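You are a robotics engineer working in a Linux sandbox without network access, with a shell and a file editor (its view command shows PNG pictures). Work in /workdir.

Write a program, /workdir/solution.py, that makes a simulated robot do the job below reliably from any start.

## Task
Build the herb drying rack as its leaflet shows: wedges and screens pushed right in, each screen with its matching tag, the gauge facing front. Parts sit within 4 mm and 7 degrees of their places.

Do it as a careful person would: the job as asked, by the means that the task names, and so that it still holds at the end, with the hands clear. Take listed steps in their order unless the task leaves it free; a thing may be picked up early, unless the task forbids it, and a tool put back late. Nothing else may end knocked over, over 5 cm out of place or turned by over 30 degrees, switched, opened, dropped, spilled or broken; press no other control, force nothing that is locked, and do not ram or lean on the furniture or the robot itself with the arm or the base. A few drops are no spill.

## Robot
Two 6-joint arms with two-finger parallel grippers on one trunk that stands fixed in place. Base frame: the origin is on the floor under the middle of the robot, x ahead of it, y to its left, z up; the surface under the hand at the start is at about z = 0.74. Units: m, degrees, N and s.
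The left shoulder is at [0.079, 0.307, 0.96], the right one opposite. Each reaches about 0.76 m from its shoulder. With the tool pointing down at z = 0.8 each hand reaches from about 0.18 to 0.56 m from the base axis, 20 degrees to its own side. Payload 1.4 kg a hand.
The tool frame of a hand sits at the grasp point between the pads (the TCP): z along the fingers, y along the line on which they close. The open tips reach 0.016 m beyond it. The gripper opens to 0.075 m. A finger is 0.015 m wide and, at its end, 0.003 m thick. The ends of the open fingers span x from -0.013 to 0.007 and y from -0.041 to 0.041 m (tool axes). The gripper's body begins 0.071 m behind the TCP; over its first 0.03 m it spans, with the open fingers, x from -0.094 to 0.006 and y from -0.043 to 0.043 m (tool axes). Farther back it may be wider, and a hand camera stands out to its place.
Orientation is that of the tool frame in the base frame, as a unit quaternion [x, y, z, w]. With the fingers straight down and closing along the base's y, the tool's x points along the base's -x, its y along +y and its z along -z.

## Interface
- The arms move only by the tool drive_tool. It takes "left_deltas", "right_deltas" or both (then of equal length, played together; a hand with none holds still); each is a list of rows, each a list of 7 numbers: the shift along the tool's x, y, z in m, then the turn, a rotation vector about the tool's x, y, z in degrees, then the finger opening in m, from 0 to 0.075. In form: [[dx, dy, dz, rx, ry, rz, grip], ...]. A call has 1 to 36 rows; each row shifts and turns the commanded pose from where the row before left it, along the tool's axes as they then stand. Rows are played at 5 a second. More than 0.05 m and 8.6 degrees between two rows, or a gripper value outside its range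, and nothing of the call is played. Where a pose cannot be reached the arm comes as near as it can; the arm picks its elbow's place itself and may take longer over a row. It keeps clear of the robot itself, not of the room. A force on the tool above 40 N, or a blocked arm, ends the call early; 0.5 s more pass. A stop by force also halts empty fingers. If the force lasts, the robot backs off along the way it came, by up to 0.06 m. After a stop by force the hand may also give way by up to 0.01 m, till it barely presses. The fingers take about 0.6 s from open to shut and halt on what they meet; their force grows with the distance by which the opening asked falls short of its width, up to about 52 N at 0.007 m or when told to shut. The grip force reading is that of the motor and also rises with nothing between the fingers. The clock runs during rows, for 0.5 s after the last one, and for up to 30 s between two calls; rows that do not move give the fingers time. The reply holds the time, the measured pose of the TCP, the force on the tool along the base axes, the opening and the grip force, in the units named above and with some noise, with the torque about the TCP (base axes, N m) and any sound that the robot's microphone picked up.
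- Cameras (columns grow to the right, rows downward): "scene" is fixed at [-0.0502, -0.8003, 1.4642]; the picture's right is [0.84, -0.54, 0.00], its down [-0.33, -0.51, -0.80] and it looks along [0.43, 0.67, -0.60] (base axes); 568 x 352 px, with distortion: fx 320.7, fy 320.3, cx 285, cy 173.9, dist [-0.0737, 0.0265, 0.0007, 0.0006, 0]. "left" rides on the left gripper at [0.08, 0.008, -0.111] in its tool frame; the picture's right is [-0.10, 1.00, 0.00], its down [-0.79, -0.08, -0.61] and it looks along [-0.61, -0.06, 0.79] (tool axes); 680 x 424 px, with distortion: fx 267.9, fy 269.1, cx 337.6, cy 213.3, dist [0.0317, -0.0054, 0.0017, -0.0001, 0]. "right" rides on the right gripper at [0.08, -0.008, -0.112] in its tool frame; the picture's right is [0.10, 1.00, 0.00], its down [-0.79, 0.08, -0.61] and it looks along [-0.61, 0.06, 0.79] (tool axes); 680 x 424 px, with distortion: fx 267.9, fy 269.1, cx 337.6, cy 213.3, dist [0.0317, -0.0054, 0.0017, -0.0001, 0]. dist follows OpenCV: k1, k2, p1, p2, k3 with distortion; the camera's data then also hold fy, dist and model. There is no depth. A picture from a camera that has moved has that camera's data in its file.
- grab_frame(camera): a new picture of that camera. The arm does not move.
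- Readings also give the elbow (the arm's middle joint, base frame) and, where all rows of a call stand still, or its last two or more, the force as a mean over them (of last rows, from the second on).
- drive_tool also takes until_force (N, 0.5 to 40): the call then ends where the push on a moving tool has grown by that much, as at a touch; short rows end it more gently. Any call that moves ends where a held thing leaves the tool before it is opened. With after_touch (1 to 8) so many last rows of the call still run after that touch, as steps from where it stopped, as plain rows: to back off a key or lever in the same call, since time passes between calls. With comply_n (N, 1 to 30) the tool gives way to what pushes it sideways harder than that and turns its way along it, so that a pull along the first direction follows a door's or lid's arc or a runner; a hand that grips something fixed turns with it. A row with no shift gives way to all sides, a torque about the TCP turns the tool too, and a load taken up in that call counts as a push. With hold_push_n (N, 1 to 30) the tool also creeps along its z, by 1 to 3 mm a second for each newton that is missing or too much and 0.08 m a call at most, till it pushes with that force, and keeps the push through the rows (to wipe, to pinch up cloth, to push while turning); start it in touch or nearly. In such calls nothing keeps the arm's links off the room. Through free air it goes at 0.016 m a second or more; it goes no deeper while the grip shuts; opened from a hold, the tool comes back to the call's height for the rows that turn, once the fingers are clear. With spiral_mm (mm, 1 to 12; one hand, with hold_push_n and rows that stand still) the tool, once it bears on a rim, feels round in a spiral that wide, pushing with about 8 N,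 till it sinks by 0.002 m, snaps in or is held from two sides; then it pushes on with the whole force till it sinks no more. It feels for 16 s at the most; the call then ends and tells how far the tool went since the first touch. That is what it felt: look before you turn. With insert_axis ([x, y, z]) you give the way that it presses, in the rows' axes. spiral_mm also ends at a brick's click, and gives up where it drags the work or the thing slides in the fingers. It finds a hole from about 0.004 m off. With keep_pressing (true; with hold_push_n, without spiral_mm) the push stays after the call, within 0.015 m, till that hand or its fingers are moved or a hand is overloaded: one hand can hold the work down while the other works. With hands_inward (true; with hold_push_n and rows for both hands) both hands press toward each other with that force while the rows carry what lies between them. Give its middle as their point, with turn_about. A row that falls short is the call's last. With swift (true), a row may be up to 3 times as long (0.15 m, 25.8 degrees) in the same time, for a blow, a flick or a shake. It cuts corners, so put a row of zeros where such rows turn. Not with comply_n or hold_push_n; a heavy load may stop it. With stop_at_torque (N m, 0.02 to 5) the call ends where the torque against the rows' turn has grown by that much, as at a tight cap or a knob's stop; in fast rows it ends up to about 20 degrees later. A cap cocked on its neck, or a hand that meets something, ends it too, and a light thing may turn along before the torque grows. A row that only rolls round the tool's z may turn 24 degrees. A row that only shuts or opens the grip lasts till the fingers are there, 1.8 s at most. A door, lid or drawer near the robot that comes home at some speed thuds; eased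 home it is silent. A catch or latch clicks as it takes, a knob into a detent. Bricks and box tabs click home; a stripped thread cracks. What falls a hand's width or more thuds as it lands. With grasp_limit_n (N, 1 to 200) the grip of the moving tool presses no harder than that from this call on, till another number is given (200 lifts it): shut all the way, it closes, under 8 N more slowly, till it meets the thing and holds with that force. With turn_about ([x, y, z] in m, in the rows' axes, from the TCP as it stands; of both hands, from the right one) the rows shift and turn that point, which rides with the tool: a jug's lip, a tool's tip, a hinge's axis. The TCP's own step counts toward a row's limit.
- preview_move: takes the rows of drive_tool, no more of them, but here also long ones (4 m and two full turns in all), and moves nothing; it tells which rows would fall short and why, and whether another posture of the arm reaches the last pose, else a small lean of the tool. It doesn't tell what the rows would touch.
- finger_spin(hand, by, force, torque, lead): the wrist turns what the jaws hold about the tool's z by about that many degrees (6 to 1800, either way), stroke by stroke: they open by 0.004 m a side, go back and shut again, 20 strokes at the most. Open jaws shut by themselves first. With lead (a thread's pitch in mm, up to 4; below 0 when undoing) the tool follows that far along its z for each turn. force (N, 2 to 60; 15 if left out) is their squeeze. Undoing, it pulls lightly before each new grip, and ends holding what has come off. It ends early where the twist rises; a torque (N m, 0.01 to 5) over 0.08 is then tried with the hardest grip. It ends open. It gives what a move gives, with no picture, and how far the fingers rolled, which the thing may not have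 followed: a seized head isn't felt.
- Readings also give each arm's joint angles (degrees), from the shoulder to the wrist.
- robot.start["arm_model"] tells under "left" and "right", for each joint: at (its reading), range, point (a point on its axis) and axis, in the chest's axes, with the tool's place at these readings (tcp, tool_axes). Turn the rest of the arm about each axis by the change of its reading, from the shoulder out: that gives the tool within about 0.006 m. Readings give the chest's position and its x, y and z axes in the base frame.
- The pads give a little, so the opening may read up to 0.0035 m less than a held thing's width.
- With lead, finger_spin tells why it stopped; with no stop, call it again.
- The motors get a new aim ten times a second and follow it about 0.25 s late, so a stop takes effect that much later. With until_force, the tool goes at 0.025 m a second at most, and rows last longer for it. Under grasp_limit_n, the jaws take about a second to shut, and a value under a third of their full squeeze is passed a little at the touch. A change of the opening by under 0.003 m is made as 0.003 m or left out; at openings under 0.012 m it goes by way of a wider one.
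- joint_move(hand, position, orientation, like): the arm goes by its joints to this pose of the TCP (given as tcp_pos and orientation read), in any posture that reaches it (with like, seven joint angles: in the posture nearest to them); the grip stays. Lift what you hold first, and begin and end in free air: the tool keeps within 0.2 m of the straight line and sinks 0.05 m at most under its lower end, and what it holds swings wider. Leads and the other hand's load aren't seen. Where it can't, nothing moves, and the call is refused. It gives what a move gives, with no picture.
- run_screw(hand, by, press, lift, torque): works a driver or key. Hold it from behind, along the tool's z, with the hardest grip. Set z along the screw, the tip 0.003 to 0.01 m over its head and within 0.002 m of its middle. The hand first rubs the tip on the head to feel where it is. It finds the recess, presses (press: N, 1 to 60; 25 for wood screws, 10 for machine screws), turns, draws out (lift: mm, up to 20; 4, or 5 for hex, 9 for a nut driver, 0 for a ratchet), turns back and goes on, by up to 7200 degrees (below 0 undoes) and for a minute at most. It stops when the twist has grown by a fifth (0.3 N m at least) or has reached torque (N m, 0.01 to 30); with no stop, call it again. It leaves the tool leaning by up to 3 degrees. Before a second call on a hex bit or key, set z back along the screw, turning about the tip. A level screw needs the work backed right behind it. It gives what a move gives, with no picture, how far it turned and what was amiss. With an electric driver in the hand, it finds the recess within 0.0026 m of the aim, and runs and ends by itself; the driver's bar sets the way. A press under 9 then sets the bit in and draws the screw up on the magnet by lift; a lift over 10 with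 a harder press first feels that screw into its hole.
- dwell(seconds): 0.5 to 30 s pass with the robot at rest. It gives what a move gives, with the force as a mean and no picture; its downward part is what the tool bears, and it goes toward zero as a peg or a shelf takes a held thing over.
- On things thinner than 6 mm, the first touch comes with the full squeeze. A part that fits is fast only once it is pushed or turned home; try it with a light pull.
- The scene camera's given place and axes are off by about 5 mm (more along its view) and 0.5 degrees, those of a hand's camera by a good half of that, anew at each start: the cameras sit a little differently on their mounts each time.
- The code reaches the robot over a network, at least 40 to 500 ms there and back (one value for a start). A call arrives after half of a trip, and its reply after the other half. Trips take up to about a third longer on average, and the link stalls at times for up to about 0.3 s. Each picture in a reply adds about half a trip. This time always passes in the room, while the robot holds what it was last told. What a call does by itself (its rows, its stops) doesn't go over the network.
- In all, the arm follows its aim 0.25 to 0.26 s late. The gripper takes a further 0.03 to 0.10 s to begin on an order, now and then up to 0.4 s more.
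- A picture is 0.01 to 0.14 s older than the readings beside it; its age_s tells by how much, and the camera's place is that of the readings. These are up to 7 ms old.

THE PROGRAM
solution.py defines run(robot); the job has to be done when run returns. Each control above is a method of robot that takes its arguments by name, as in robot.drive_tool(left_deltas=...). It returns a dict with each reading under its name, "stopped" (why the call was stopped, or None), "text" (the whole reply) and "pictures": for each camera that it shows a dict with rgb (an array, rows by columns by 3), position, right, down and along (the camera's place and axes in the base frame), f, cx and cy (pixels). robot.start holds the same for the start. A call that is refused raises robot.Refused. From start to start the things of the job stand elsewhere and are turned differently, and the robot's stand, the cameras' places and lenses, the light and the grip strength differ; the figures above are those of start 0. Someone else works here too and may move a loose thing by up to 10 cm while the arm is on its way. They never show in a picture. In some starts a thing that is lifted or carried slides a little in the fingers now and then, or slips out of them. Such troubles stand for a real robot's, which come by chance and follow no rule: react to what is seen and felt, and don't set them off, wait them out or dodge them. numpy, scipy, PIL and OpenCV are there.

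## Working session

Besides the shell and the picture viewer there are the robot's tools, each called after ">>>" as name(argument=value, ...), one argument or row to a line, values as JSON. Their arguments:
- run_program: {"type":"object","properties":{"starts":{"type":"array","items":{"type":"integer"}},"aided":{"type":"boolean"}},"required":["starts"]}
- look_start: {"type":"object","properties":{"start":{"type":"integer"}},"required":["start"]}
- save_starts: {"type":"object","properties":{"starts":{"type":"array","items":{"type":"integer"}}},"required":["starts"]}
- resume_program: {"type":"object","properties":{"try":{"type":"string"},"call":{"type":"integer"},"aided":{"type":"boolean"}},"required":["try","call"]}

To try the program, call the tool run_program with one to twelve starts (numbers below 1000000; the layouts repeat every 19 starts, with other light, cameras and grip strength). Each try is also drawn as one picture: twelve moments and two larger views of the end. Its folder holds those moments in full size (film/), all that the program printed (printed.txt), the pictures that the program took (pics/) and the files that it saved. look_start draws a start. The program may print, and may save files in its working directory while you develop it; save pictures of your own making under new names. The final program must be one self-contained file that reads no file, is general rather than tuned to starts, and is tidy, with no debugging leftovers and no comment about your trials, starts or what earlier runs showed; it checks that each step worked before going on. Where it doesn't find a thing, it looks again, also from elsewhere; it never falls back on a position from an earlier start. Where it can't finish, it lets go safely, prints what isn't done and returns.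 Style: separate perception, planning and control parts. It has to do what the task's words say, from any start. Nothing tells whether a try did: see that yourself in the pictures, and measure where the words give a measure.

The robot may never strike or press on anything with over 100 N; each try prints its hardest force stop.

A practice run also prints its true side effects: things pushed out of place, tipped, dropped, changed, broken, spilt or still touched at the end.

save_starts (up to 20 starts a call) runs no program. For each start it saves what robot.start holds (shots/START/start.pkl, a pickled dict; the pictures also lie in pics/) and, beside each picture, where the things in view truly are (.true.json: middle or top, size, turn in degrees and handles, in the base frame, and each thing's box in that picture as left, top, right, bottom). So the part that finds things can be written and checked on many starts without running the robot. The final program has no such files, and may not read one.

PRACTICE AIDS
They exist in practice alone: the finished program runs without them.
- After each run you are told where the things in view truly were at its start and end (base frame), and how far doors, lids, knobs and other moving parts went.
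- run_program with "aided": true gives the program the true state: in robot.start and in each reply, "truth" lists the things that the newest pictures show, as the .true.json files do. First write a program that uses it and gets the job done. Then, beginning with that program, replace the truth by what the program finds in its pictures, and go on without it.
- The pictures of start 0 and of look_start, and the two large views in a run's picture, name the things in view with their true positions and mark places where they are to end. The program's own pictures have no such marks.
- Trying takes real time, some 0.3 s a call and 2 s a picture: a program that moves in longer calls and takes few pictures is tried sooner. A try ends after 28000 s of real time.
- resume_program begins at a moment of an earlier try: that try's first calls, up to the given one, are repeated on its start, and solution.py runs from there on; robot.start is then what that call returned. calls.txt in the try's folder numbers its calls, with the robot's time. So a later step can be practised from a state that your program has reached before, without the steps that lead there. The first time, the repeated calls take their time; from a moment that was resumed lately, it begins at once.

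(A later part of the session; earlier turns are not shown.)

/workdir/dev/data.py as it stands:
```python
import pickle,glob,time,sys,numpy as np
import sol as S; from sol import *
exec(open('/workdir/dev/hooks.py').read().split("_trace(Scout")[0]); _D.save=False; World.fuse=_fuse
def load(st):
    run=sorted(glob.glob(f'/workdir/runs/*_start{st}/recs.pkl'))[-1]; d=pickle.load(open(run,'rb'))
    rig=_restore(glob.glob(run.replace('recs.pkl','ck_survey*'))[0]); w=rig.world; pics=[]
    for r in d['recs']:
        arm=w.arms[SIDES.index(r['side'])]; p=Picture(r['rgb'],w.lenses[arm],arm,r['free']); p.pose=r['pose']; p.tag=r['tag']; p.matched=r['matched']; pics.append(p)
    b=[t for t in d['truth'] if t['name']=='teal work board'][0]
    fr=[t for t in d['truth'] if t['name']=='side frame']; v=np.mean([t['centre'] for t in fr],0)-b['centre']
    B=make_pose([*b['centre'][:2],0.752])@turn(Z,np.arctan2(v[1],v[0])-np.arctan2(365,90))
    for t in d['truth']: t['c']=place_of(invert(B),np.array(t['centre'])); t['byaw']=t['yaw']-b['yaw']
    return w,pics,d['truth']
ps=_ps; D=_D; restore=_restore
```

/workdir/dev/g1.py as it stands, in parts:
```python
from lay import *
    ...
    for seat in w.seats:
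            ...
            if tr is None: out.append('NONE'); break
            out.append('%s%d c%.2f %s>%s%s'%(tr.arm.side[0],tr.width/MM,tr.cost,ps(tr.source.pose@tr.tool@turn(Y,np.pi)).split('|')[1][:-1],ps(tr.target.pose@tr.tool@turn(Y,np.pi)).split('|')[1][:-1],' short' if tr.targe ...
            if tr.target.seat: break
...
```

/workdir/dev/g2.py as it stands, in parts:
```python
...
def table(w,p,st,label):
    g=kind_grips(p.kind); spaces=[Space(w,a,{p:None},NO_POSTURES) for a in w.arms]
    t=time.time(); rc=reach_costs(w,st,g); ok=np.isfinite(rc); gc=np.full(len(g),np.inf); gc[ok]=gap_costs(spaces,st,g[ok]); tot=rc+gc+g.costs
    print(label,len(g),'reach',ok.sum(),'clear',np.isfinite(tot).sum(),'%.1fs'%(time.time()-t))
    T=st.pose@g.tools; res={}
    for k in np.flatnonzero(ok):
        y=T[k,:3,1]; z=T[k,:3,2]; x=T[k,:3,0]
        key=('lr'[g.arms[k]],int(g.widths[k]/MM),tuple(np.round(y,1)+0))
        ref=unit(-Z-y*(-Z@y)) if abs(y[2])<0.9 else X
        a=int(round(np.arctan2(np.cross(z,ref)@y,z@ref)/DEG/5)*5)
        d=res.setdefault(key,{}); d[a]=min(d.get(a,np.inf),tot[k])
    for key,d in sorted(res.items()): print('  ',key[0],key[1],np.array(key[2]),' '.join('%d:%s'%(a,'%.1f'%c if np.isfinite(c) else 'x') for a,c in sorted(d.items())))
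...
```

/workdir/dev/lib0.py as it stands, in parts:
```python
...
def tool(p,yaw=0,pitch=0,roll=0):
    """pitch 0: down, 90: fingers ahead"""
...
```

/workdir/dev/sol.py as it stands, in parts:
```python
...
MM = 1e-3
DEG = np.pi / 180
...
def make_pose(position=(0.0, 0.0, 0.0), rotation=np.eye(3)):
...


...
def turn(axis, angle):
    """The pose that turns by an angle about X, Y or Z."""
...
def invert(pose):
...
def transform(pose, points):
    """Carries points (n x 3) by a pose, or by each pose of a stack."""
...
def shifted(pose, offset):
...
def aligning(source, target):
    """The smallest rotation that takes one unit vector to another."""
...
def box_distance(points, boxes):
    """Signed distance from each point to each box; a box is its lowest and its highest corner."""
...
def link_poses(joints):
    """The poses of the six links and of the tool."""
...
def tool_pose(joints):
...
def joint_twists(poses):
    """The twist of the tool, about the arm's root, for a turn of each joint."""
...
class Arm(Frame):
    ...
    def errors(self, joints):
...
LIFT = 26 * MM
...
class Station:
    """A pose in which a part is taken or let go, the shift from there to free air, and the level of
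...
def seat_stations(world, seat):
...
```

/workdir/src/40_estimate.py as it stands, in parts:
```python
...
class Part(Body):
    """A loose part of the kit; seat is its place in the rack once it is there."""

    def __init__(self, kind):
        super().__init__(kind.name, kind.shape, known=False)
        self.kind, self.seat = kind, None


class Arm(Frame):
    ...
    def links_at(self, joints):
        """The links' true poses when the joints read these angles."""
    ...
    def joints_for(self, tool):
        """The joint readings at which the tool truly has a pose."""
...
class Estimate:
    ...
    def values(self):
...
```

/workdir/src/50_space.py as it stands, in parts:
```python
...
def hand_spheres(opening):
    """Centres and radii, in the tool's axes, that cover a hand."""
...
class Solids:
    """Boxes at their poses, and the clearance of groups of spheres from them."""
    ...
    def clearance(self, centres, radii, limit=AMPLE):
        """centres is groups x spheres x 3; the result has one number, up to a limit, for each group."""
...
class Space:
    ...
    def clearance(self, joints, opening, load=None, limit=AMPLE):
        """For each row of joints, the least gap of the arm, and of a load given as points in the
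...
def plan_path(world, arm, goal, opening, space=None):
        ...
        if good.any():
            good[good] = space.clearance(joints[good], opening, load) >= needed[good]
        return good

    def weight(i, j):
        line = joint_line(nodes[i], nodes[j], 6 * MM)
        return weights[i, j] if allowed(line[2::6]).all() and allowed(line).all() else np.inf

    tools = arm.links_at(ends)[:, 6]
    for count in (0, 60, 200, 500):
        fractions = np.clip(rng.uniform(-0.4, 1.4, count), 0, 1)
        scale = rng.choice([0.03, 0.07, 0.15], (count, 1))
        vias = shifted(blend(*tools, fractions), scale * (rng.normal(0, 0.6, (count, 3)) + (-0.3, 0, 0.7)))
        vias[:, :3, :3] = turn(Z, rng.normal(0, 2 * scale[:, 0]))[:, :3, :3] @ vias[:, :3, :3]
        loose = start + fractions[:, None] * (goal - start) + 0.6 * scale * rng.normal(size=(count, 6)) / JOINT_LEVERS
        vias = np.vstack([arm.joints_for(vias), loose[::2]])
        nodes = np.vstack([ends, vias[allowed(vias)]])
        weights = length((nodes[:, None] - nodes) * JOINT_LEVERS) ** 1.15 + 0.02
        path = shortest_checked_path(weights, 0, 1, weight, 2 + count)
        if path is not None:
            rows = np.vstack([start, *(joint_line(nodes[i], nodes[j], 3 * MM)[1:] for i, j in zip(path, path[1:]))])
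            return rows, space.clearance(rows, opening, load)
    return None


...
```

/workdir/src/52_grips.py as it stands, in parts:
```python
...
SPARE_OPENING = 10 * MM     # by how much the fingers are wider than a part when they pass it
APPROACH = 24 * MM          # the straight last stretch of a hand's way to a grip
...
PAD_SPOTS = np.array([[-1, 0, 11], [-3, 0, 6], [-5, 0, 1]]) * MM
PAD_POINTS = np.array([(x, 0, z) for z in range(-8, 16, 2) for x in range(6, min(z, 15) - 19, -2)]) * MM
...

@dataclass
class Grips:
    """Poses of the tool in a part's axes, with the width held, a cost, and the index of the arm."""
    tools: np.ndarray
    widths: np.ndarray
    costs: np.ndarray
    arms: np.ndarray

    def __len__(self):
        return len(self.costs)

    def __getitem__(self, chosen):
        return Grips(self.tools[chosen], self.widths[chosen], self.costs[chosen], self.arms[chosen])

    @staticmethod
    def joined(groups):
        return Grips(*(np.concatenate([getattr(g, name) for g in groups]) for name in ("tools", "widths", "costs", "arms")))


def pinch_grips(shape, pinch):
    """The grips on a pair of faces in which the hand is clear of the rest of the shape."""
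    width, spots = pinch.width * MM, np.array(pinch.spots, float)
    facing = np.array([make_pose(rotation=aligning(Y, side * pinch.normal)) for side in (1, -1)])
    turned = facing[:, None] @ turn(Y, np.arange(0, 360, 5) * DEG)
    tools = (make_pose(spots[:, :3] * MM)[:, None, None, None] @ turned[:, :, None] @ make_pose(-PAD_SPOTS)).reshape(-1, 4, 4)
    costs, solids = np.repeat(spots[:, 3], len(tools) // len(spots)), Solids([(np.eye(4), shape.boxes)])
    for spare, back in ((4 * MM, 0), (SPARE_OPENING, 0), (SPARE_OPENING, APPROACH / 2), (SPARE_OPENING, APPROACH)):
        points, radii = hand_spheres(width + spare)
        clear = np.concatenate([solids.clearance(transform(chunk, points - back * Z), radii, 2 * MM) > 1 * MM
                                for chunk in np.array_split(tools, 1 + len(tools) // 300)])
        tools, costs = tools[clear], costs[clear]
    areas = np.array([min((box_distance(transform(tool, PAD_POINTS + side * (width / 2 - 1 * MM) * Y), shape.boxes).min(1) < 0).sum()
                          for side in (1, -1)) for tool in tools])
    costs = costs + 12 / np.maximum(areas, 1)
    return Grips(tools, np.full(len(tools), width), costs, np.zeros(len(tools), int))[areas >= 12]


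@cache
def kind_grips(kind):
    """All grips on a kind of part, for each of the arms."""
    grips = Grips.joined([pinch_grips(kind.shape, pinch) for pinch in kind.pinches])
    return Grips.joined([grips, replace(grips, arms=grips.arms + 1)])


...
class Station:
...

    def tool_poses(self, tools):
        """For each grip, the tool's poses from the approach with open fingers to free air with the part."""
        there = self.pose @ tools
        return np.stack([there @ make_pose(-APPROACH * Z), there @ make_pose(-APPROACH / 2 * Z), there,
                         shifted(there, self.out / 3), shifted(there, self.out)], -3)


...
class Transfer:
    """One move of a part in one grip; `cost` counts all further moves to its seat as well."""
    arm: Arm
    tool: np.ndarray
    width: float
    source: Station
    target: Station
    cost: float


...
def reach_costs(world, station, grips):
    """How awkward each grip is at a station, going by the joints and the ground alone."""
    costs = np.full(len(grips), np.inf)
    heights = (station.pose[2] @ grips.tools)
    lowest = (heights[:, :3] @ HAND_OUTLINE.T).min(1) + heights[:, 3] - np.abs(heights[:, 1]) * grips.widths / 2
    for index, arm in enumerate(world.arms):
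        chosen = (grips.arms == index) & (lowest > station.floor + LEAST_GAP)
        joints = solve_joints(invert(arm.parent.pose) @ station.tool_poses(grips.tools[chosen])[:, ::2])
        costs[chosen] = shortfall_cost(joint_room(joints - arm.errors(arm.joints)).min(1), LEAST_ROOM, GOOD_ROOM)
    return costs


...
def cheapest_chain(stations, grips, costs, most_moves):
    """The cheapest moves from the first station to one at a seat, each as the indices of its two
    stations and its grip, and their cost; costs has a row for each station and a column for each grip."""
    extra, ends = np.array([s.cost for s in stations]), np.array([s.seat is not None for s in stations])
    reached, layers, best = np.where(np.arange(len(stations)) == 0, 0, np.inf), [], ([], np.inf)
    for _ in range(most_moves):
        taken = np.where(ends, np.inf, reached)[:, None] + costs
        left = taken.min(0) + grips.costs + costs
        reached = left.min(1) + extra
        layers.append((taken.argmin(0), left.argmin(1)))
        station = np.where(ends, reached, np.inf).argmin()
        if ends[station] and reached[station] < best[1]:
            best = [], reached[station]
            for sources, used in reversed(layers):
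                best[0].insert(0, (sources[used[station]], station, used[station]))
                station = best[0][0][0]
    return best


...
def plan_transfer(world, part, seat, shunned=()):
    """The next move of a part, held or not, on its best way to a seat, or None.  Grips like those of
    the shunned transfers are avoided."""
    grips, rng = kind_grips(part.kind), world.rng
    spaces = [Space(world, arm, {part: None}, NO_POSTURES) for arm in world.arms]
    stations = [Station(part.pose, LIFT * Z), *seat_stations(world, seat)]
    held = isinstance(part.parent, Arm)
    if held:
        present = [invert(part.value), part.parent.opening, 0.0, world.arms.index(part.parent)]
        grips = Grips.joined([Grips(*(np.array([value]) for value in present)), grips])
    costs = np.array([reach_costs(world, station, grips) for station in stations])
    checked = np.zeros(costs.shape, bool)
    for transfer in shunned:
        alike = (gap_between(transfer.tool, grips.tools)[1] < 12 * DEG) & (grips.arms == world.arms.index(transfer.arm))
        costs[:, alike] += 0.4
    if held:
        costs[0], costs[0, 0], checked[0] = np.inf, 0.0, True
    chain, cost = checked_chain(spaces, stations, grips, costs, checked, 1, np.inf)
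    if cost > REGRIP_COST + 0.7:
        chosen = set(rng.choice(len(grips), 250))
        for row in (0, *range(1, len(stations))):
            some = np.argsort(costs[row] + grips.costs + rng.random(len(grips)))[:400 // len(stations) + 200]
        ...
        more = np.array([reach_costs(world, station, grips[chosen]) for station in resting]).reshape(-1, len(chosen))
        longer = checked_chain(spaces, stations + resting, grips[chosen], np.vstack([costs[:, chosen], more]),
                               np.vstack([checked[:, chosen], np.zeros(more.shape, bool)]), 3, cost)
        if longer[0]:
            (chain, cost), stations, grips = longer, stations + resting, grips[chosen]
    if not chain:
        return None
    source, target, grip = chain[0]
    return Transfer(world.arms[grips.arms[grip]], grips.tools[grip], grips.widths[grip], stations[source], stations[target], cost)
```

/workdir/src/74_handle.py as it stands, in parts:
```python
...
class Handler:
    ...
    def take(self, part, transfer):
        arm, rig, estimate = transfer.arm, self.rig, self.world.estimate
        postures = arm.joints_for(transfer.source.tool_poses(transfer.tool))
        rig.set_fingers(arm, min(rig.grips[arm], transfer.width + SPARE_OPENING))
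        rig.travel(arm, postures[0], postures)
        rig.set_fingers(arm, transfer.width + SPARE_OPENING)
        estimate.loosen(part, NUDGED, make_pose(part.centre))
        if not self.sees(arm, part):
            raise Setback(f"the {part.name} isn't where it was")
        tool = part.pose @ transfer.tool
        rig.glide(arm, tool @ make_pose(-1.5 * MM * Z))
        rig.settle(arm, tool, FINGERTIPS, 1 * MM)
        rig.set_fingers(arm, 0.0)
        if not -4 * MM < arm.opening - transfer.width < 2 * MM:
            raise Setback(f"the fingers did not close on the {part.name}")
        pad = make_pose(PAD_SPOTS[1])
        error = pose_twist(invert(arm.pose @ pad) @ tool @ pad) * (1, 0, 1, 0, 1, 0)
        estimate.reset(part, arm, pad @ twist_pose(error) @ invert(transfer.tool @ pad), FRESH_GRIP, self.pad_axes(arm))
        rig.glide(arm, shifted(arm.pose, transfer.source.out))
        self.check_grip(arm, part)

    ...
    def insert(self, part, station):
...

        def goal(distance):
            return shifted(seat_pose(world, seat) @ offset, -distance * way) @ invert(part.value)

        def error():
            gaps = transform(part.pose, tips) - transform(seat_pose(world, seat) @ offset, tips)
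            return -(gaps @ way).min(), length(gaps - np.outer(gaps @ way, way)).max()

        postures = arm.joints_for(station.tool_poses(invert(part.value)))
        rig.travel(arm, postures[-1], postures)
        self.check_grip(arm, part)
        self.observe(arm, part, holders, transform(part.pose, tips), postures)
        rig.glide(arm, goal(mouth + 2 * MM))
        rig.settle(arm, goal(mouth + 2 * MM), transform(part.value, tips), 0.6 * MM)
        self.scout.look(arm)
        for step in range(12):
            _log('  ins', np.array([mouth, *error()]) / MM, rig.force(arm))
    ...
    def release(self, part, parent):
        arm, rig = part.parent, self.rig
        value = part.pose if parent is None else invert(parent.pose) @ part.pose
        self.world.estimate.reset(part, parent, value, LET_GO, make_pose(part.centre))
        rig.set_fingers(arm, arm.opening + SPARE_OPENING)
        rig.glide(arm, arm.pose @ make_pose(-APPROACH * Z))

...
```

```bash
cd /workdir && cut -c1-200 runs/011_start0/log.txt | grep -v " pic " | tail -50; ls runs/011_start0
```

```text
   28 c32     -> True
   28 c32    -> True
   28 c32   find wedge
   29 c32    examine wedge (-163.9 -361.7 0.1|-146.1 3.5 5.1)
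   33 c36     -> True
   33 c36    -> True
   33 c36   find wedge
   34 c36    examine wedge (-14.6 -454.1 -12.0|-60.7 -0.0 0.0)
   37 c40     -> True
   37 c40    -> True
   37 c40   board (455.0 -121.8 752.3|-4.7 0.0 0.0)
   37 c40     rack base         True (75.0 0.1 -0.1|0.0 0.0 0.0) truth c40 d=[2.8 1.2 0.2] yaw -95 (est -95) tilt 0
   37 c40     side frame        True (89.5 336.8 22.3|-0.2 0.0 -0.2) truth c40 d=[2.1 1.  0.1] yaw 85 (est -95) tilt 0
   37 c40     side frame        True (89.8 392.9 22.1|179.9 -0.1 0.1) truth c40 d=[ 1.8  0.4 -0.1] yaw -95 (est 85) tilt 0
   37 c40     top bar           True (50.0 -329.9 15.9|90.1 0.0 179.8) truth c40 d=[3.9 0.3 0.2] yaw -5 (est -5) tilt 0
   37 c40     wedge             True (-165.0 -372.6 0.2|-148.5 0.7 1.1) truth c40 d=[ 2.9 -0.4  0.5] yaw 27 (est -243) tilt 0
   37 c40     wedge             True (-13.5 -454.3 -12.3|-59.2 -0.2 0.2) truth c40 d=[ 4.3 -0.4  0. ] yaw 117 (est -154) tilt 0
   37 c40     nettle screen     True (-77.5 -205.1 -0.6|0.1 -0.1 0.1) truth c40 d=[ 3.6  0.2 -0.3] yaw -95 (est -95) tilt 0
   37 c40     nettle tag        True (-115.2 334.0 5.0|0.4 -0.0 0.1) truth c19 d=[1.6 0.5 0.3] yaw -95 (est -94) tilt 0
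   37 c40     calendula screen  True (82.4 204.8 0.1|0.2 -0.0 0.2) truth c40 d=[2.6 0.6 0.4] yaw -95 (est -94) tilt 0
   37 c40     calendula tag     True (-115.2 395.8 5.1|0.5 0.0 -0.0) truth c19 d=[1.6 0.1 0.5] yaw -95 (est -94) tilt 0
   37 c40     lavender screen   True (-77.3 204.7 -0.0|-0.3 0.1 -0.0) truth c40 d=[ 2.4 -0.4  0.3] yaw -95 (est -95) tilt 0
   37 c40     lavender tag      True (-45.0 333.7 4.6|0.4 -0.0 0.2) truth c40 d=[ 2.5  0.4 -0.1] yaw -95 (est -94) tilt 0
   37 c40     chamomile screen  True (82.6 -205.0 0.3|0.0 -0.3 -0.0) truth c40 d=[4.2 1.2 0.6] yaw -95 (est -95) tilt 0
   37 c40     chamomile tag     True (-45.2 395.9 4.8|-1.2 -0.0 0.0) truth c40 d=[1.4 0.5 0.2] yaw -95 (est -96) tilt 0
   37 c40     gauge             True (80.1 -394.8 5.5|-2.1 -0.3 0.6) truth c40 d=[4.4 0.9 0.5] yaw -95 (est -97) tilt 0
   37 c40   fill [right frame]
   39 c40    plan side frame l8 c0.10 (78.6 337.4 194.2|0.8 -80.0 -1.0) > (64.0 -71.9 197.8|0.0 -80.0 0.0) short 0
   40 c40    plan side frame l8 c5.42 (79.3 393.1 195.0|0.1 -74.9 -0.2) > (-28.9 416.2 60.9|102.2 15.0 0.0) short 0
   40 c40    plan side frame l8 c0.10 (78.6 337.4 194.2|0.8 -80.0 -1.0) > (64.0 -71.9 197.8|0.0 -80.0 0.0) short 0
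   40 c40    take side frame
   50 c41     park right
   60 c42     !! Setback there is no free way for the left arm
   60 c42   board (455.0 -121.8 752.3|-4.7 0.0 0.0)
   60 c42     rack base         True (75.0 0.1 -0.1|0.0 0.0 0.0) truth c42 d=[2.8 1.2 0.2] yaw -95 (est -95) tilt 0
   60 c42     side frame        True (89.5 336.8 22.3|-0.2 0.0 -0.2) truth c42 d=[2.1 1.  0.1] yaw 85 (est -95) tilt 0
   60 c42     side frame        True (89.8 392.9 22.1|179.9 -0.1 0.1) truth c42 d=[ 1.8  0.4 -0.1] yaw -95 (est 85) tilt 0
   60 c42     top bar           True (50.0 -329.9 15.9|90.1 0.0 179.8) truth c42 d=[3.9 0.3 0.2] yaw -5 (est -5) tilt 0
   60 c42     wedge             True (-165.0 -372.6 0.2|-148.5 0.7 1.1) truth c42 d=[ 2.9 -0.4  0.5] yaw 27 (est -243) tilt 0
   60 c42     wedge             True (-13.5 -454.3 -12.3|-59.2 -0.2 0.2) truth c42 d=[ 4.3 -0.4  0. ] yaw 117 (est -154) tilt 0
   60 c42     nettle screen     True (-77.5 -205.1 -0.6|0.1 -0.1 0.1) truth c42 d=[ 3.6  0.2 -0.3] yaw -95 (est -95) tilt 0
   60 c42     nettle tag        True (-115.2 334.0 5.0|0.4 -0.0 0.1) truth c19 d=[1.6 0.5 0.3] yaw -95 (est -94) tilt 0
   60 c42     calendula screen  True (82.4 204.8 0.1|0.2 -0.0 0.2) truth c42 d=[2.6 0.6 0.4] yaw -95 (est -94) tilt 0
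   60 c42     calendula tag     True (-115.2 395.8 5.1|0.5 0.0 -0.0) truth c19 d=[1.6 0.1 0.5] yaw -95 (est -94) tilt 0
   60 c42     lavender screen   True (-77.3 204.7 -0.0|-0.3 0.1 -0.0) truth c42 d=[ 2.4 -0.4  0.3] yaw -95 (est -95) tilt 0
   60 c42     lavender tag      True (-45.0 333.7 4.6|0.4 -0.0 0.2) truth c42 d=[ 2.5  0.4 -0.1] yaw -95 (est -94) tilt 0
   60 c42     chamomile screen  True (82.6 -205.0 0.3|0.0 -0.3 -0.0) truth c42 d=[4.2 1.2 0.6] yaw -95 (est -95) tilt 0
   60 c42     chamomile tag     True (-45.2 395.9 4.8|-1.2 -0.0 0.0) truth c42 d=[1.4 0.5 0.2] yaw -95 (est -96) tilt 0
   60 c42     gauge             True (80.1 -394.8 5.5|-2.1 -0.3 0.6) truth c42 d=[4.4 0.9 0.5] yaw -95 (est -97) tilt 0
   60 c42   {'plan_path': (23, 21), 'picture': (20, 1), 'fuse': (20, 11), 'find_board': (1, 1), 'ranked_views': (18, 7), 'scan': (1, 8), 'lying_places': (19, 14), 'examine': (8, 19), 'find': (8, 28), 
calls.txt
ck_survey_c40.pkl
film
film.png
log.txt
o_001.jpg
o_002.jpg
o_003.jpg
o_004.jpg
o_005.jpg
o_006.jpg
o_007.jpg
o_008.jpg
o_009.jpg
o_010.jpg
o_011.jpg
o_012.jpg
o_013.jpg
o_014.jpg
o_015.jpg
o_016.jpg
o_017.jpg
o_018.jpg
o_019.jpg
o_020.jpg
pics
printed.txt
rec.pkl
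solution.py
```

```bash
cd /workdir && python3 - <<'E'
p='/workdir/src/52_grips.py'; s=open(p).read()
a=s.index('@dataclass\nclass Grips'); b=s.index('@cache')
s=s[:a]+'''@dataclass
class Grips:
    """One grip or many: the tool's pose in the part's axes, the width held, the length of the straight
    approach, a cost, and the index of the arm."""
    tool: np.ndarray
    width: np.ndarray
    approach: np.ndarray
    cost: np.ndarray
    arm: np.ndarray

    def __len__(self):
        return len(self.cost)

    def __getitem__(self, chosen):
        return Grips(*(values[chosen] for values in vars(self).values()))

    @staticmethod
    def joined(groups):
        return Grips(*map(np.concatenate, zip(*(vars(group).values() for group in groups))))


def pinch_grips(shape, pinch):
    """The grips on a pair of faces in which the hand is clear of the rest of the shape."""
    width, spots, solids = pinch.width * MM, np.array(pinch.spots, float), Solids([(np.eye(4), shape.boxes)])
    facing = np.array([make_pose(rotation=aligning(Y, side * pinch.normal)) for side in (1, -1)])
    turned = facing[:, None] @ turn(Y, np.arange(0, 360, 5) * DEG)
    tools = (make_pose(spots[:, :3] * MM)[:, None, None, None] @ turned[:, :, None] @ make_pose(-PAD_SPOTS)).reshape(-1, 4, 4)
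    count = len(tools)
    grips = Grips(tools, np.full(count, width), np.full(count, APPROACH), np.repeat(spots[:, 3], count // len(spots)), np.zeros(count, int))

    def clear(opening, back, gap):
        points, radii = hand_spheres(opening)
        tools = grips.tool @ make_pose(np.multiply.outer(back, -Z))
        return np.concatenate([solids.clearance(transform(chunk, points), radii, 2 * gap) > gap
                               for chunk in np.array_split(tools, 1 + len(tools) // 300)])

    for spare, back in ((4 * MM, 0), (SPARE_OPENING, 0), (SPARE_OPENING, APPROACH)):
        grips = grips[clear(width + spare, back, 1 * MM)]
    for _ in range(5):
        grips.approach += 15 * MM * ~clear(0.0, grips.approach, 7 * MM)
    areas = np.array([min((box_distance(transform(tool, PAD_POINTS + side * (width / 2 - 1 * MM) * Y), shape.boxes).min(1) < 0).sum()
                          for side in (1, -1)) for tool in grips.tool])
    grips.cost += 12 / np.maximum(areas, 1) + grips.approach
    return grips[areas >= 12]


'''+s[b:]
s=s.replace("replace(grips, arms=grips.arms + 1)","replace(grips, arm=grips.arm + 1)")
s=s.replace('''    def tool_poses(self, tools):''','''    def tool_poses(self, grips):''').replace('''        there = self.pose @ tools
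        return np.stack([there @ make_pose(-APPROACH * Z), there @ make_pose(-APPROACH / 2 * Z), there,''','''        there, back = self.pose @ grips.tool, np.multiply.outer(grips.approach, -Z)
        return np.stack([there @ make_pose(back), there @ make_pose(back / 2), there,''')
s=s.replace('''    arm: Arm
    tool: np.ndarray
    width: float
''','''    arm: Arm
    grip: Grips
''')
s=s.replace("station.tool_poses(grips.tools[chosen])","station.tool_poses(grips[chosen])")
s=s.replace('''        present = [invert(part.value), part.parent.opening, 0.0, world.arms.index(part.parent)]
        grips = Grips.joined([Grips(*(np.array([value]) for value in present)), grips])''','''        present = replace(part.grip, tool=invert(part.value))
        grips = Grips.joined([present[None], grips])''')
s=s.replace("Transfer(world.arms[grips.arms[grip]], grips.tools[grip], grips.widths[grip], stations","Transfer(world.arms[grips.arm[grip]], grips[grip], stations")
s=s.replace("transfer.tool,","transfer.grip.tool,").replace("world.arms.index(transfer.arm)","transfer.grip.arm")
for a,b in (("grips.tools","grips.tool"),("grips.widths","grips.width"),("grips.costs","grips.cost"),("grips.arms","grips.arm")): s=s.replace(a,b)
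open(p,'w').write(s)
p='/workdir/src/40_estimate.py'; s=open(p).read()
s=s.replace('''"""A loose part of the kit; seat is its place in the rack once it is there."""''','''"""A loose part of the kit; grip is how it was last taken, and seat its place in the rack once it is there."""''').replace("self.kind, self.seat = kind, None","self.kind, self.grip, self.seat = kind, None, None")
open(p,'w').write(s)
p='/workdir/src/74_handle.py'; s=open(p).read()
s=s.replace("transfer.source.tool_poses(transfer.tool)","transfer.source.tool_poses(transfer.grip)").replace("transfer.tool","transfer.grip.tool").replace("transfer.width","transfer.grip.width")
s=s.replace("station.tool_poses(invert(part.value))","station.tool_poses(replace(part.grip, tool=invert(part.value)))")
s=s.replace("        pad = make_pose(PAD_SPOTS[1])\n","        pad, part.grip = make_pose(PAD_SPOTS[1]), transfer.grip\n")
s=s.replace("make_pose(-APPROACH * Z))","make_pose(-part.grip.approach * Z))")
open(p,'w').write(s)
p='/workdir/src/50_space.py'; s=open(p).read()
s=s.replace('''    tools = arm.links_at(ends)[:, 6]
    for count''','''    tools = arm.links_at(ends)[:, 6]
    escapes = np.array([shifted(tool, distance * way) for tool in tools for way in (Z, -X, -tool[:3, 2])
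                        for distance in (0.02, 0.045, 0.08)])
    for count''').replace("vias = np.vstack([arm.joints_for(vias), loose[::2]])","vias = np.vstack([arm.joints_for(escapes), arm.joints_for(vias), loose[::2]])").replace("weight, 2 + count)","weight, 12 + count)")
open(p,'w').write(s)
for p in ('dev/g1.py','dev/g2.py','dev/run_steps.py'):
    s=open(p).read()
    for a,b in (("tr.tool","tr.grip.tool"),("tr.width","tr.grip.width"),("t.tool","t.grip.tool"),("t.width","t.grip.width"),("g.tools","g.tool"),("g.widths","g.width"),("g.costs","g.cost"),("g.arms","g.arm")): s=s.replace(a,b)
    open(p,'w').write(s)
E
python3 build.py dev/hooks.py dev/run_steps.py "CK='/workdir/runs/011_start0/ck_survey_c40.pkl';STEPS=3"; cd dev; export OMP_NUM_THREADS=1 OPENBLAS_NUM_THREADS=1; python3 g1.py 0 0
```

```text
== 0 (0.452, -0.122, -5)
  right frame       3.6s l8 c0.17 -0 -80 -0>-0 -80 -0
  left frame        0.1s l8 c0.14 0 -50 0>0 -50 0
  top bar           5.3s r48 c0.65 0 -50 0>90 -50 0
  right wedge       9.1s r14 c2.38 32 35 0>-53 35 0 | down(-128 68 0|-53 -0 0) | r13 c0.88 37 -25 -0>-0 -25 -0 short
  left wedge        0.3s r13 c0.94 32 -40 0>0 -40 0 short
  nettle screen     2.4s r14 c0.96 -0 -15 -0>-0 -15 -0 short
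  nettle tag        3.3s l4 c3.66 -90 30 -0>-155 30 0 | down(-110 -25 0|-65 -0 0) | l36 c0.82 -65 -55 0>-0 -55 -0
  calendula screen  3.0s l14 c0.60 -0 -40 -0>-0 -40 -0
  calendula tag     3.6s l4 c3.70 90 15 -0>66 15 -0 | down(-1 107 0|-24 -0 0) | r36 c0.86 -24 -50 0>-0 -50 -0
  lavender screen   3.4s r14 c0.90 -0 -20 0>-0 -20 0 short
  lavender tag      1.2s l36 c1.32 -0 -55 -0>-0 -55 -0
  chamomile screen  2.3s r14 c0.49 -0 -15 -0>-0 -15 -0
  chamomile tag     1.1s l36 c1.32 -0 -55 -0>-0 -55 -0
  gauge             1.2s r44 c0.33 -0 -60 0>-0 -60 0
```

>>> resume_program(
  try="011_start0",
  call=40,
  aided=true,
)

```text
start 0: the program ran to its end; ended at 307 s after 77 calls; force stops 0; side effects: none; picture: runs/012_start0/film.png
truly, at the start (base frame, m): side frame middle [0.575, 0.26, 0.872], turned -95.0 degrees; side frame middle [0.57, 0.208, 0.872], turned 85.0 degrees; top bar middle [0.474, -0.455, 0.76], turned -5.0 degrees; wedge key middle [0.4, -0.573, 0.752], turned 117.0 degrees; wedge key middle [0.257, -0.479, 0.764], turned 27.0 degrees; humidity gauge middle [0.498, -0.523, 0.788], turned -95.0 degrees; nettle screen middle [0.357, -0.32, 0.76], turned -95.0 degrees; nettle tag middle [0.366, 0.22, 0.771], turned -95.0 degrees; calendula screen middle [0.551, 0.075, 0.76], turned -95.0 degrees; calendula tag middle [0.371, 0.282, 0.771], turned -95.0 degrees; lavender screen middle [0.392, 0.089, 0.76], turned -95.0 degrees; lavender tag middle [0.435, 0.214, 0.771], turned -95.0 degrees; chamomile screen middle [0.516, -0.334, 0.76], turned -95.0 degrees; chamomile tag middle [0.441, 0.276, 0.771], turned -95.0 degrees; teal work board middle [0.452, -0.122, 0.757], turned -95.0 degrees; rack base middle [0.527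, -0.129, 0.765], turned -95.0 degrees
truly, at the end (base frame, m): side frame middle [0.533, -0.059, 0.876], turned -95.0 degrees; side frame middle [0.521, -0.198, 0.876], turned 85.0 degrees; top bar middle [0.474, -0.455, 0.76], turned -5.0 degrees; wedge key middle [0.4, -0.573, 0.752], turned 117.0 degrees; wedge key middle [0.257, -0.479, 0.764], turned 27.0 degrees; humidity gauge middle [0.498, -0.523, 0.788], turned -95.0 degrees; nettle screen middle [0.357, -0.32, 0.76], turned -95.0 degrees; nettle tag middle [0.366, 0.22, 0.771], turned -95.0 degrees; calendula screen middle [0.551, 0.075, 0.76], turned -95.0 degrees; calendula tag middle [0.371, 0.282, 0.771], turned -95.0 degrees; lavender screen middle [0.392, 0.089, 0.76], turned -95.0 degrees; lavender tag middle [0.435, 0.214, 0.771], turned -95.0 degrees; chamomile screen middle [0.516, -0.334, 0.76], turned -95.0 degrees; chamomile tag middle [0.441, 0.276, 0.771], turned -95.0 degrees; teal work board middle [0.452, -0.122, 0.757], turned -95.0 degrees; rack base middle [0.527, -0.129, 0.765], turned -95.0 degrees
Traceback (most recent call last):
  File "solution.py", line 2533, in run
    handler.fill(seat); _checkpoint(rig,seat.name)
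    ~~~~~~~~~~~~^^^^^^
  File "solution.py", line 2438, in g
    r=_f(*a,**k)
  File "solution.py", line 2408, in fill
    raise Setback(f"no way was found to bring the {part.name} to its seat")
<run_path>.Setback: no way was found to bring the top bar to its seat
```

```bash
cd /workdir && cut -c1-170 runs/012_start0/log.txt | grep -v "truth c" | tail -90
```

```text
    0 c40   fill [right frame]
    3 c40    plan side frame l8 c0.17 (78.6 337.4 194.2|0.8 -80.0 -1.0) > (64.0 -71.9 197.8|0.0 -80.0 0.0) short 0
    3 c40    plan side frame None
    3 c40    plan side frame l8 c0.17 (78.6 337.4 194.2|0.8 -80.0 -1.0) > (64.0 -71.9 197.8|0.0 -80.0 0.0) short 0
    3 c40    take side frame
    5 c43     pic 21 left OK sidf 0.74/0.8/986 sidf 0.96/0.9/1249
    5 c46       width 7.7 force 52
    5 c47     check_grip left side frame
    5 c48      pic 22 left OK sidf 0.87/0.7/948 sidf 1.06/0.9/1713
    5 c48    insert side frame
    6 c51     check_grip left side frame
    6 c52      pic 23 left OK sidf 0.88/0.8/961
    6 c52     observe left side frame
    8 c54      pic 24 right OK racb 0.55/-0.2/1066 sidf 0.99/0.5/1883 sidf 0.77/0.8/1097 topb 1.07/0.3/446 cals 0.83/0.8/461 chas 0.86/0.5/1521
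    8 c61     pic 25 left OK sidf 0.80/0.7/976
    8 c61       ins [18.  14.7  1. ] [ 2.3 -3.2 -0.5]
    8 c62       ins [6.  4.4 1.9] [-0.2  1.3 -0.4] 
    8 c63       ins [0.  0.7 1.9] [-0.8 -0.4 -0.2] 
    9 c64       ins [-3.  -0.1  1.4] [-1.2  0.9  0.5] 
    9 c65       ins [-6.  -0.   1.4] [0.1 0.6 1.6] 
    9 c66       ins [-9.  -0.2  1.4] [0.2 0.9 3.5] 
    9 c67       ins [-12.   -0.2   2.4] [0.1 0.5 3. ] 
    9 c68       ins [-15.   -0.3   3.4] [-0.6  0.2  2.9] 
    9 c69       ins [-18.   -0.2   4.7] [0.1 1.5 2.8] 
    9 c70       relaxed [0.9 5.8] [-0.6 -1.   1.4]
    9 c71       pulled [1.2 5.6] [-0.1  1.  -1.2]
    9 c73     release side frame rack base
    9 c76     pic 26 left OK sidf 0.77/0.7/1127
    9 c76       seen True off (2.2 1.2 0.4|0.4 -0.3 0.6)
    9 c76   fill [left frame]
    9 c76    plan side frame l8 c0.14 (81.0 393.1 199.4|-0.1 -49.9 -0.1) > (65.9 72.1 203.2|0.0 -50.0 0.0) short 0
    9 c76    plan side frame l8 c0.14 (81.0 393.1 199.4|-0.1 -49.9 -0.1) > (65.9 72.1 203.2|0.0 -50.0 0.0) short 0
    9 c76    take side frame
   10 c78     pic 27 left OK sidf 0.99/0.6/1315
   10 c85       width 7.7 force 52
   10 c86     check_grip left side frame
   10 c87      pic 28 left OK sidf 0.92/0.6/1278
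   10 c87    insert side frame
   11 c91     check_grip left side frame
   11 c92      pic 29 left OK sidf 0.83/0.9/2866 sidf 0.87/0.7/1288
   11 c92     observe left side frame
   20 c94      pic 30 right OK worb 0.89/0.6/741 racb 0.69/0.4/551 sidf 0.95/0.7/1844 sidf 0.63/0.8/2314 cals 0.59/0.5/425 lavs 0.94/0.6/924
   21 c101    pic 31 left OK sidf 0.80/0.9/2987 sidf 0.86/0.5/1293
   21 c101      ins [18.  17.6  0.9] [ 0.8 -0.6 -0.9]
   21 c102      ins [18.   2.8  1.1] [ 2.  -1.3 -0.6]
   21 c103      ins [6.  2.1 1.4] [-0.5  1.3 -1. ] 
   21 c104      ins [ 0.  -0.3  1.7] [ 0.4 -1.5  2.1] 
   21 c105      ins [-3.  -0.5  1.7] [ 0.8 -1.7  3. ] 
   21 c106      ins [-6.  -0.5  2.6] [ 1.7 -1.8  5.7] 
   21 c107      ins [-9.  -0.4  3.4] [ 1.6 -2.5  5.8] 
   21 c108      ins [-12.   -0.4   4. ] [-1.  -0.1  2.8] 
   21 c109      ins [-15.   -0.3   4.8] [-1.1 -1.3  6. ] 
   21 c110      ins [-18.   -0.4   6.3] [ 0.7 -1.1  7. ] 
   21 c111      relaxed [0.8 6.3] [-0.1 -0.3  1.7]
   21 c112      pulled [1.1 6.1] [-1.1  0.7 -0.7]
   21 c114    release side frame rack base
   21 c117    pic 32 left OK sidf 0.80/0.9/3341 sidf 0.78/0.5/1514
   21 c117      seen True off (-1.2 0.8 0.4|0.1 0.7 0.3)
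   21 c117  fill [top bar]
   29 c117   plan top bar None
   31 c117   plan top bar None
   31 c117   !! Setback no way was found to bring the top bar to its seat
   31 c117  board (454.3 -121.5 752.1|-4.7 0.0 0.0)
   31 c117  {'plan_path': (7, 8), 'picture': (12, 1), 'fuse': (12, 5), 'check_grip': (4, 1), 'take': (2, 3), 'ranked_views': (5, 3), 'observe': (2, 11), 'release': (2, 0)
```

```bash
cd /workdir/dev && cat > k3.py <<'E'
import pickle,sys,glob
from sol import *
np.set_printoptions(precision=2,suppress=True,linewidth=220)
R=[r for f in sys.argv[1:] for r in pickle.load(open(f'/workdir/runs/{f}/rec.pkl','rb'))]
D=[];T=[]
for side,c,q,F,M in R:
    P=link_poses(q); J=joint_twists(P); p=P[6,:3,3]; F=np.array(F); M=np.array(M)
    tau=J@np.r_[F,M+np.cross(p,F)]; D.append((c-q)); T.append(tau)
    if len(sys.argv)==2: print(side[0],(c-q)/DEG,tau,F,(tool_pose(c)[:3,3]-p)/MM)
D=np.array(D);T=np.array(T)
for j in range(6):
    A=np.c_[D[:,j],np.ones(len(D))]; k=np.linalg.lstsq(A,-T[:,j],rcond=None)[0]; print(j,k,np.std(A@k+T[:,j]),np.std(T[:,j]))
E
python3 k3.py 012_start0 | tail -50; cat > g3.py <<'E'
from g2 import *
from data import restore
import glob
w=restore(glob.glob('/workdir/runs/'+sys.argv[1])[0]).world; w.searching=False
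seat=[s for s in w.seats if s.part is None][0]
for a in w.arms: print(a.side,a.errors(a.joints)/DEG,ps(a.parent.value))
for p in w.parts:
  if p.kind is seat.kind and p.seat is None:
    table(w,p,Station(p.pose,LIFT*Z),'pick '+ps(p.pose))
    for st in seat_stations(w,seat)[:2]: table(w,p,st,'seat '+ps(st.pose))
E
python3 g3.py "012_start0/ck_left*"
```

```text
l [-0.01  0.22  0.2  -0.32  0.07 -0.42] [ 0.62 -0.66 -0.06  0.14  0.37  0.13] [-0.85  2.3   1.21] [-0.03 -0.23 -2.9 ]
l [-0.    0.35  0.46 -0.49 -0.06 -0.51] [ 0.12 -1.03 -0.45 -0.    0.13  0.17] [-0.44  0.83  1.99] [-0.28 -0.28 -5.79]
l [-0.02  0.6   0.51 -0.62  0.01 -0.58] [ 0.18 -1.1  -0.4   0.02  0.2   0.17] [-0.89  1.52  2.02] [-0.36 -0.28 -8.58]
l [-0.03  0.76  0.6  -0.5  -0.03 -0.89] [-0.3  -1.75 -1.   -0.23  0.01  0.16] [-0.47 -0.01  3.17] [ -0.79  -0.32 -11.37]
l [-0.03  0.91  0.64 -0.29 -0.08 -1.06] [-0.15 -1.5  -0.75 -0.11  0.05  0.18] [-0.68  0.63  2.77] [ -1.07  -0.13 -14.06]
l [ 0.    1.11  0.59 -0.01 -0.41 -1.14] [ 0.19 -1.46 -0.45  0.06  0.37  0.27] [-1.74  2.47  2.65] [ -1.24  -0.51 -16.85]
l [ 0.02 -0.03  0.02  0.3  -0.25 -0.4 ] [-0.82 -0.81 -0.55 -0.18 -0.17  0.05] [-0.7 -0.9  1.4] [-0.3 -0.4 -0.9]
l [-0.01 -0.14 -0.59  0.76  0.08 -0.11] [0.64 0.41 0.54 0.25 0.3  0.05] [-0.66  2.14 -0.72] [ 0.06 -0.13  3.7 ]
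l [-0.12 -0.03 -0.34  1.31 -0.24 -0.62] [1.14 0.18 1.03 0.59 0.95 0.21] [-3.5  6.3 -0.5] [-1.97 -0.98 -1.06]
l [-0.03  0.07 -0.43  0.85 -0.13 -0.31] [-0.39 -0.59 -0.55 -0.24 -0.19  0.03] [ 0.5 -1.3  1. ] [-0.5 -0.5 -0.2]
l [-0.02  0.04 -0.42  0.36 -0.   -0.31] [ 0.08 -0.03  0.12  0.08  0.14  0.04] [-0.66  0.85  0.04] [-0.  -0.8  1.6]
l [-0.1  -0.54 -0.39  0.93  0.32 -0.64] [ 0.12  0.24 -0.04 -0.05 -0.17 -0.03] [ 1.  -0.8 -0.4] [-0.87  0.11  6.09]
l [ 0.1  -0.14  0.51 -0.14  0.1   0.11] [-0.06  0.22  0.08 -0.02 -0.02 -0.03] [ 0.4 -0.2 -0.5] [-1.63  1.34 -2.1 ]
l [ 0.11 -0.06 -0.06  0.01  0.31 -0.29] [ 0.06  0.2   0.67  0.46  0.03 -0.02] [-2.   0.2 -0.3] [0.37 1.6  0.89]
l [ 0.17 -0.34  0.41 -0.1   0.35 -0.36] [-0.12  0.21  0.54  0.34 -0.03  0.01] [-1.5 -0.1 -0.4] [-1.27  2.3   0.31]
l [ 0.19 -0.44  0.62 -0.07  0.31 -0.46] [-0.26 -0.26 -0.18 -0.07 -0.08 -0.01] [-0.2 -0.5  0.5] [-2.3   2.4  -0.32]
l [ 0.2  -0.51  0.45  0.12  0.29 -0.47] [ 0.35 -0.41 -0.63 -0.35  0.14  0.  ] [1.2 0.5 0.8] [-2.16  2.41  0.9 ]
l [ 0.24 -0.6   0.39  0.27  0.26 -0.51] [ 0.12 -0.13 -0.15 -0.06  0.05  0.01] [0.2 0.2 0.3] [-2.35  2.61  1.67]
l [ 0.12 -0.69  0.36  0.38  0.34 -0.63] [-0.23  0.02 -0.19 -0.16 -0.08 -0.03] [ 0.8 -0.5 -0.1] [-2.64  1.72  2.32]
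l [ 0.17 -0.69  0.34  0.4   0.15 -0.54] [-0.09 -0.01  0.06  0.01 -0.02  0.02] [-0.35 -0.14 -0.11] [-2.64  1.72  2.42]
l [ 0.14 -0.81 -0.53  0.62 -0.04 -0.  ] [ 0.18  0.41  0.17 -0.02  0.04 -0.  ] [ 0.7  0.3 -0.9] [0.03 1.16 8.97]
l [-0.24 -0.06 -0.59 -0.08  0.36  0.03] [-0.15  0.86  0.94  0.58 -0.07  0.04] [-1.7  1.  -1.6] [ 0.51 -2.43  4.98]
r [ 0.09 -0.01  0.1  -0.12  0.35 -0.07] [-0.22  0.05 -0.01 -0.04 -0.12 -0.06] [ 0.3 -0.6 -0.2] [-0.53  1.39  0.05]
l [-0.16 -0.07  0.07 -0.6  -0.    0.07] [-0.01  0.06  0.31  0.32  0.01  0.08] [-1.1  0.9 -0.1] [ 0.34 -2.49  1.54]
l [-0.16  0.04 -0.73  0.27  0.13 -0.27] [ 0.03 -0.27 -0.26 -0.14  0.01  0.  ] [ 0.4 -0.2  0.5] [ 0.09 -2.11  3.93]
l [-0.23  0.07 -1.21  0.57  0.21 -0.48] [-0.11  0.73  0.8   0.48 -0.06 -0.  ] [-1.5  0.9 -1.4] [ 0.1  -2.9   6.24]
l [-0.16 -0.19 -0.59  0.08  0.28  0.05] [-0.32 -0.37 -1.77 -1.69 -0.27 -0.15] [ 6.4 -5.5  1.1] [ 0.46 -1.52  5.77]
l [-0.15 -0.26 -0.64  0.09  0.3   0.19] [ 0.31  0.57  0.04 -0.26 -0.01 -0.08] [ 1.8 -0.8 -1. ] [ 0.65 -1.36  6.81]
l [-0.06 -0.43 -0.63  0.11  0.1   0.24] [-0.11  0.52  0.17 -0.08 -0.12 -0.02] [ 0.7 -0.7 -0.9] [ 0.8  -0.99  8.26]
l [-0.13 -0.64 -0.85  0.7  -0.   -0.11] [-0.05  0.32 -0.26 -0.42 -0.08 -0.03] [ 1.9 -1.5 -0.6] [-0.56 -1.36 10.37]
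l [-0.03 -0.13 -0.65  0.68 -0.23 -0.16] [0.36 0.69 1.04 0.73 0.17 0.06] [-2.07  2.22 -1.27] [-0.65 -0.83  3.9 ]
l [-0.01 -0.13  0.09  0.04 -0.29 -0.14] [-0.24 -1.26 -1.05 -0.46 -0.01 -0.07] [ 0.6  -1.07  2.36] [-0.8 -0.6  0.4]
l [-0.03  0.08  0.25 -0.16 -0.22 -0.21] [-0.64 -2.06 -1.65 -0.67 -0.08 -0.09] [ 0.43 -1.8   3.89] [-0.71 -0.69 -2.3 ]
l [ 0.05  0.33  0.32 -0.24 -0.37 -0.29] [-0.7  -2.57 -2.33 -1.06 -0.13 -0.07] [ 1.94 -2.97  5.  ] [-0.44 -0.5  -5.1 ]
l [ 0.05  0.38  0.84 -0.67 -0.47 -0.34] [-0.66 -2.73 -2.06 -0.73 -0.05 -0.06] [ 0.34 -1.75  5.24] [-0.88 -0.56 -8.1 ]
l [-0.01  1.02  0.09 -0.05 -0.39 -0.36] [-0.18 -1.79 -0.91 -0.05  0.12  0.08] [-1.31  0.61  3.45] [ -0.85  -1.11 -10.8 ]
l [ 0.    1.14  0.45 -0.38 -0.45 -0.45] [-0.67 -3.27 -2.18 -0.57  0.06  0.01] [-0.7  -1.02  6.35] [ -1.04  -1.11 -13.7 ]
l [ 0.04  1.11  1.03 -0.73 -0.58 -0.52] [-1.07 -3.94 -2.91 -1.   -0.07 -0.06] [-0.04 -2.35  7.5 ] [ -1.63  -0.54 -16.5 ]
l [-0.04  0.4  -0.57  0.41  0.09 -0.2 ] [-0.16 -0.85 -0.57 -0.14  0.04  0.02] [-0.1 -0.3  1.7] [ 0.3 -0.6 -1. ]
l [ 0.    0.03 -0.9   0.89  0.05 -0.11] [0.03 0.66 0.68 0.36 0.03 0.04] [-0.97  0.79 -1.24] [ 0.14 -0.05  3.7 ]
l [-0.    0.78 -1.72  2.03 -0.33 -0.49] [0.2  0.4  0.49 0.26 0.09 0.06] [-0.8  1.1 -0.9] [-1.27 -0.51 -1.01]
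l [-0.03  0.15 -0.41  0.58 -0.01 -0.13] [-0.04 -1.02 -1.1  -0.62  0.   -0.05] [ 1.7 -1.4  1.9] [-0.6  0.  -0.1]
l [-0.01  0.29 -0.99  0.96 -0.11 -0.13] [-0.09 -0.2  -0.15 -0.06  0.01  0.01] [-0.03 -0.16  0.37] [-0.1 -0.6  1.5]
l [-0.24 -0.21 -0.91  1.08  0.29 -0.25] [-0.12 -0.42 -0.85 -0.61 -0.06 -0.03] [ 2.  -1.8  0.9] [-1.52 -0.9   5.75]
0 [22.01  0.05] 0.4302861549324831 0.4323243877437084
1 [81.25  0.33] 0.7629231284661036 1.0146305934673474
2 [40.23  0.31] 0.7534000430607178 0.8519243398300417
3 [-9.03  0.09] 0.42647396238320157 0.4347534760802051
4 [ 9.94 -0.03] 0.2460043495146794 0.2501552842869802
5 [8.23 0.03] 0.082666335275505 0.09287121234325003
left [0.1 1.5 0.1 0.3 0.8 0.6] (61 298 959|0 -2 -0)
right [ 0.2  0.1  0.1 -1.3 -0.6 -1.8] (57 -298 957|0 -1 -0)
pick (50 -330 16|90 0 180) 12304 reach 751 clear 85 1.4s
   r 48 [0. 1. 0.] -20:x -15:x -10:0.9 -5:0.7 0:0.6 5:0.6 10:0.5 15:0.5 20:0.5 25:0.5 30:0.5 35:0.6 40:0.6 45:0.6 50:0.6 55:0.9 60:x 65:x 70:x
seat (75 0 204|0 -0 -0) 12304 reach 769 clear 446 0.9s
   l 16 [ 0.  0. -1.] -40:x -35:x -30:x -25:x -20:x -15:0.7 -10:0.4 -5:0.4 0:0.3 5:0.3 10:0.3 15:0.4 20:0.4 25:0.5 30:1.1
   l 16 [0. 0. 1.] -25:x -20:x -15:0.7 -10:0.4 -5:0.4 0:0.3 5:0.3 10:0.3 15:0.4 20:0.4 25:0.4 30:0.4 35:0.4 40:0.4 45:0.4 50:0.4 55:0.6 60:x 65:x
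   l 48 [-1.  0.  0.] -50:1.1
   l 48 [1. 0. 0.] 65:0.9 70:0.5 75:0.4 80:0.4 85:0.5 90:0.7 95:0.7
   r 16 [ 0.  0. -1.] -30:x -25:x -20:x -15:0.7 -10:0.4 -5:0.4 0:0.3 5:0.3 10:0.4 15:0.5 20:0.6 25:0.6 30:0.7 35:0.7 40:0.9 45:0.9 50:0.9 55:0.9 60:x 65:x
   r 16 [0. 0. 1.] -40:x -35:x -30:x -25:x -20:x -15:0.9 -10:0.6 -5:0.6 0:0.5 5:0.5 10:0.4 15:0.4 20:0.4 25:0.4 30:0.4 35:0.6
   r 48 [-1.  0.  0.] 45:0.6 50:0.3 55:0.3 60:0.3 65:0.3 70:0.5
   r 48 [1. 0. 0.] -55:1.1 -50:0.9 -45:0.9 -40:0.7 -35:0.8
seat (75 0 220|0 -0 180) 12304 reach 769 clear 446 1.0s
   l 16 [ 0.  0. -1.] -40:x -35:x -30:x -25:x -20:x -15:0.7 -10:0.4 -5:0.4 0:0.3 5:0.3 10:0.3 15:0.4 20:0.4 25:0.5 30:1.1
   l 16 [0. 0. 1.] -25:x -20:x -15:0.7 -10:0.4 -5:0.4 0:0.3 5:0.3 10:0.3 15:0.4 20:0.4 25:0.4 30:0.4 35:0.4 40:0.4 45:0.4 50:0.4 55:0.6 60:x 65:x
   l 48 [-1.  0.  0.] -50:1.1
   l 48 [1. 0. 0.] 65:0.9 70:0.5 75:0.4 80:0.4 85:0.5 90:0.7 95:0.7
   r 16 [ 0.  0. -1.] -30:x -25:x -20:x -15:0.7 -10:0.4 -5:0.4 0:0.3 5:0.3 10:0.4 15:0.5 20:0.6 25:0.6 30:0.7 35:0.7 40:0.9 45:0.9 50:0.9 55:0.9 60:x 65:x
   r 16 [0. 0. 1.] -40:x -35:x -30:x -25:x -20:x -15:0.9 -10:0.6 -5:0.6 0:0.5 5:0.5 10:0.4 15:0.4 20:0.4 25:0.4 30:0.4 35:0.6
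   r 48 [-1.  0.  0.] 45:0.6 50:0.3 55:0.3 60:0.3 65:0.3 70:0.5
   r 48 [1. 0. 0.] -55:1.1 -50:0.9 -45:0.9 -40:0.7 -35:0.8
```

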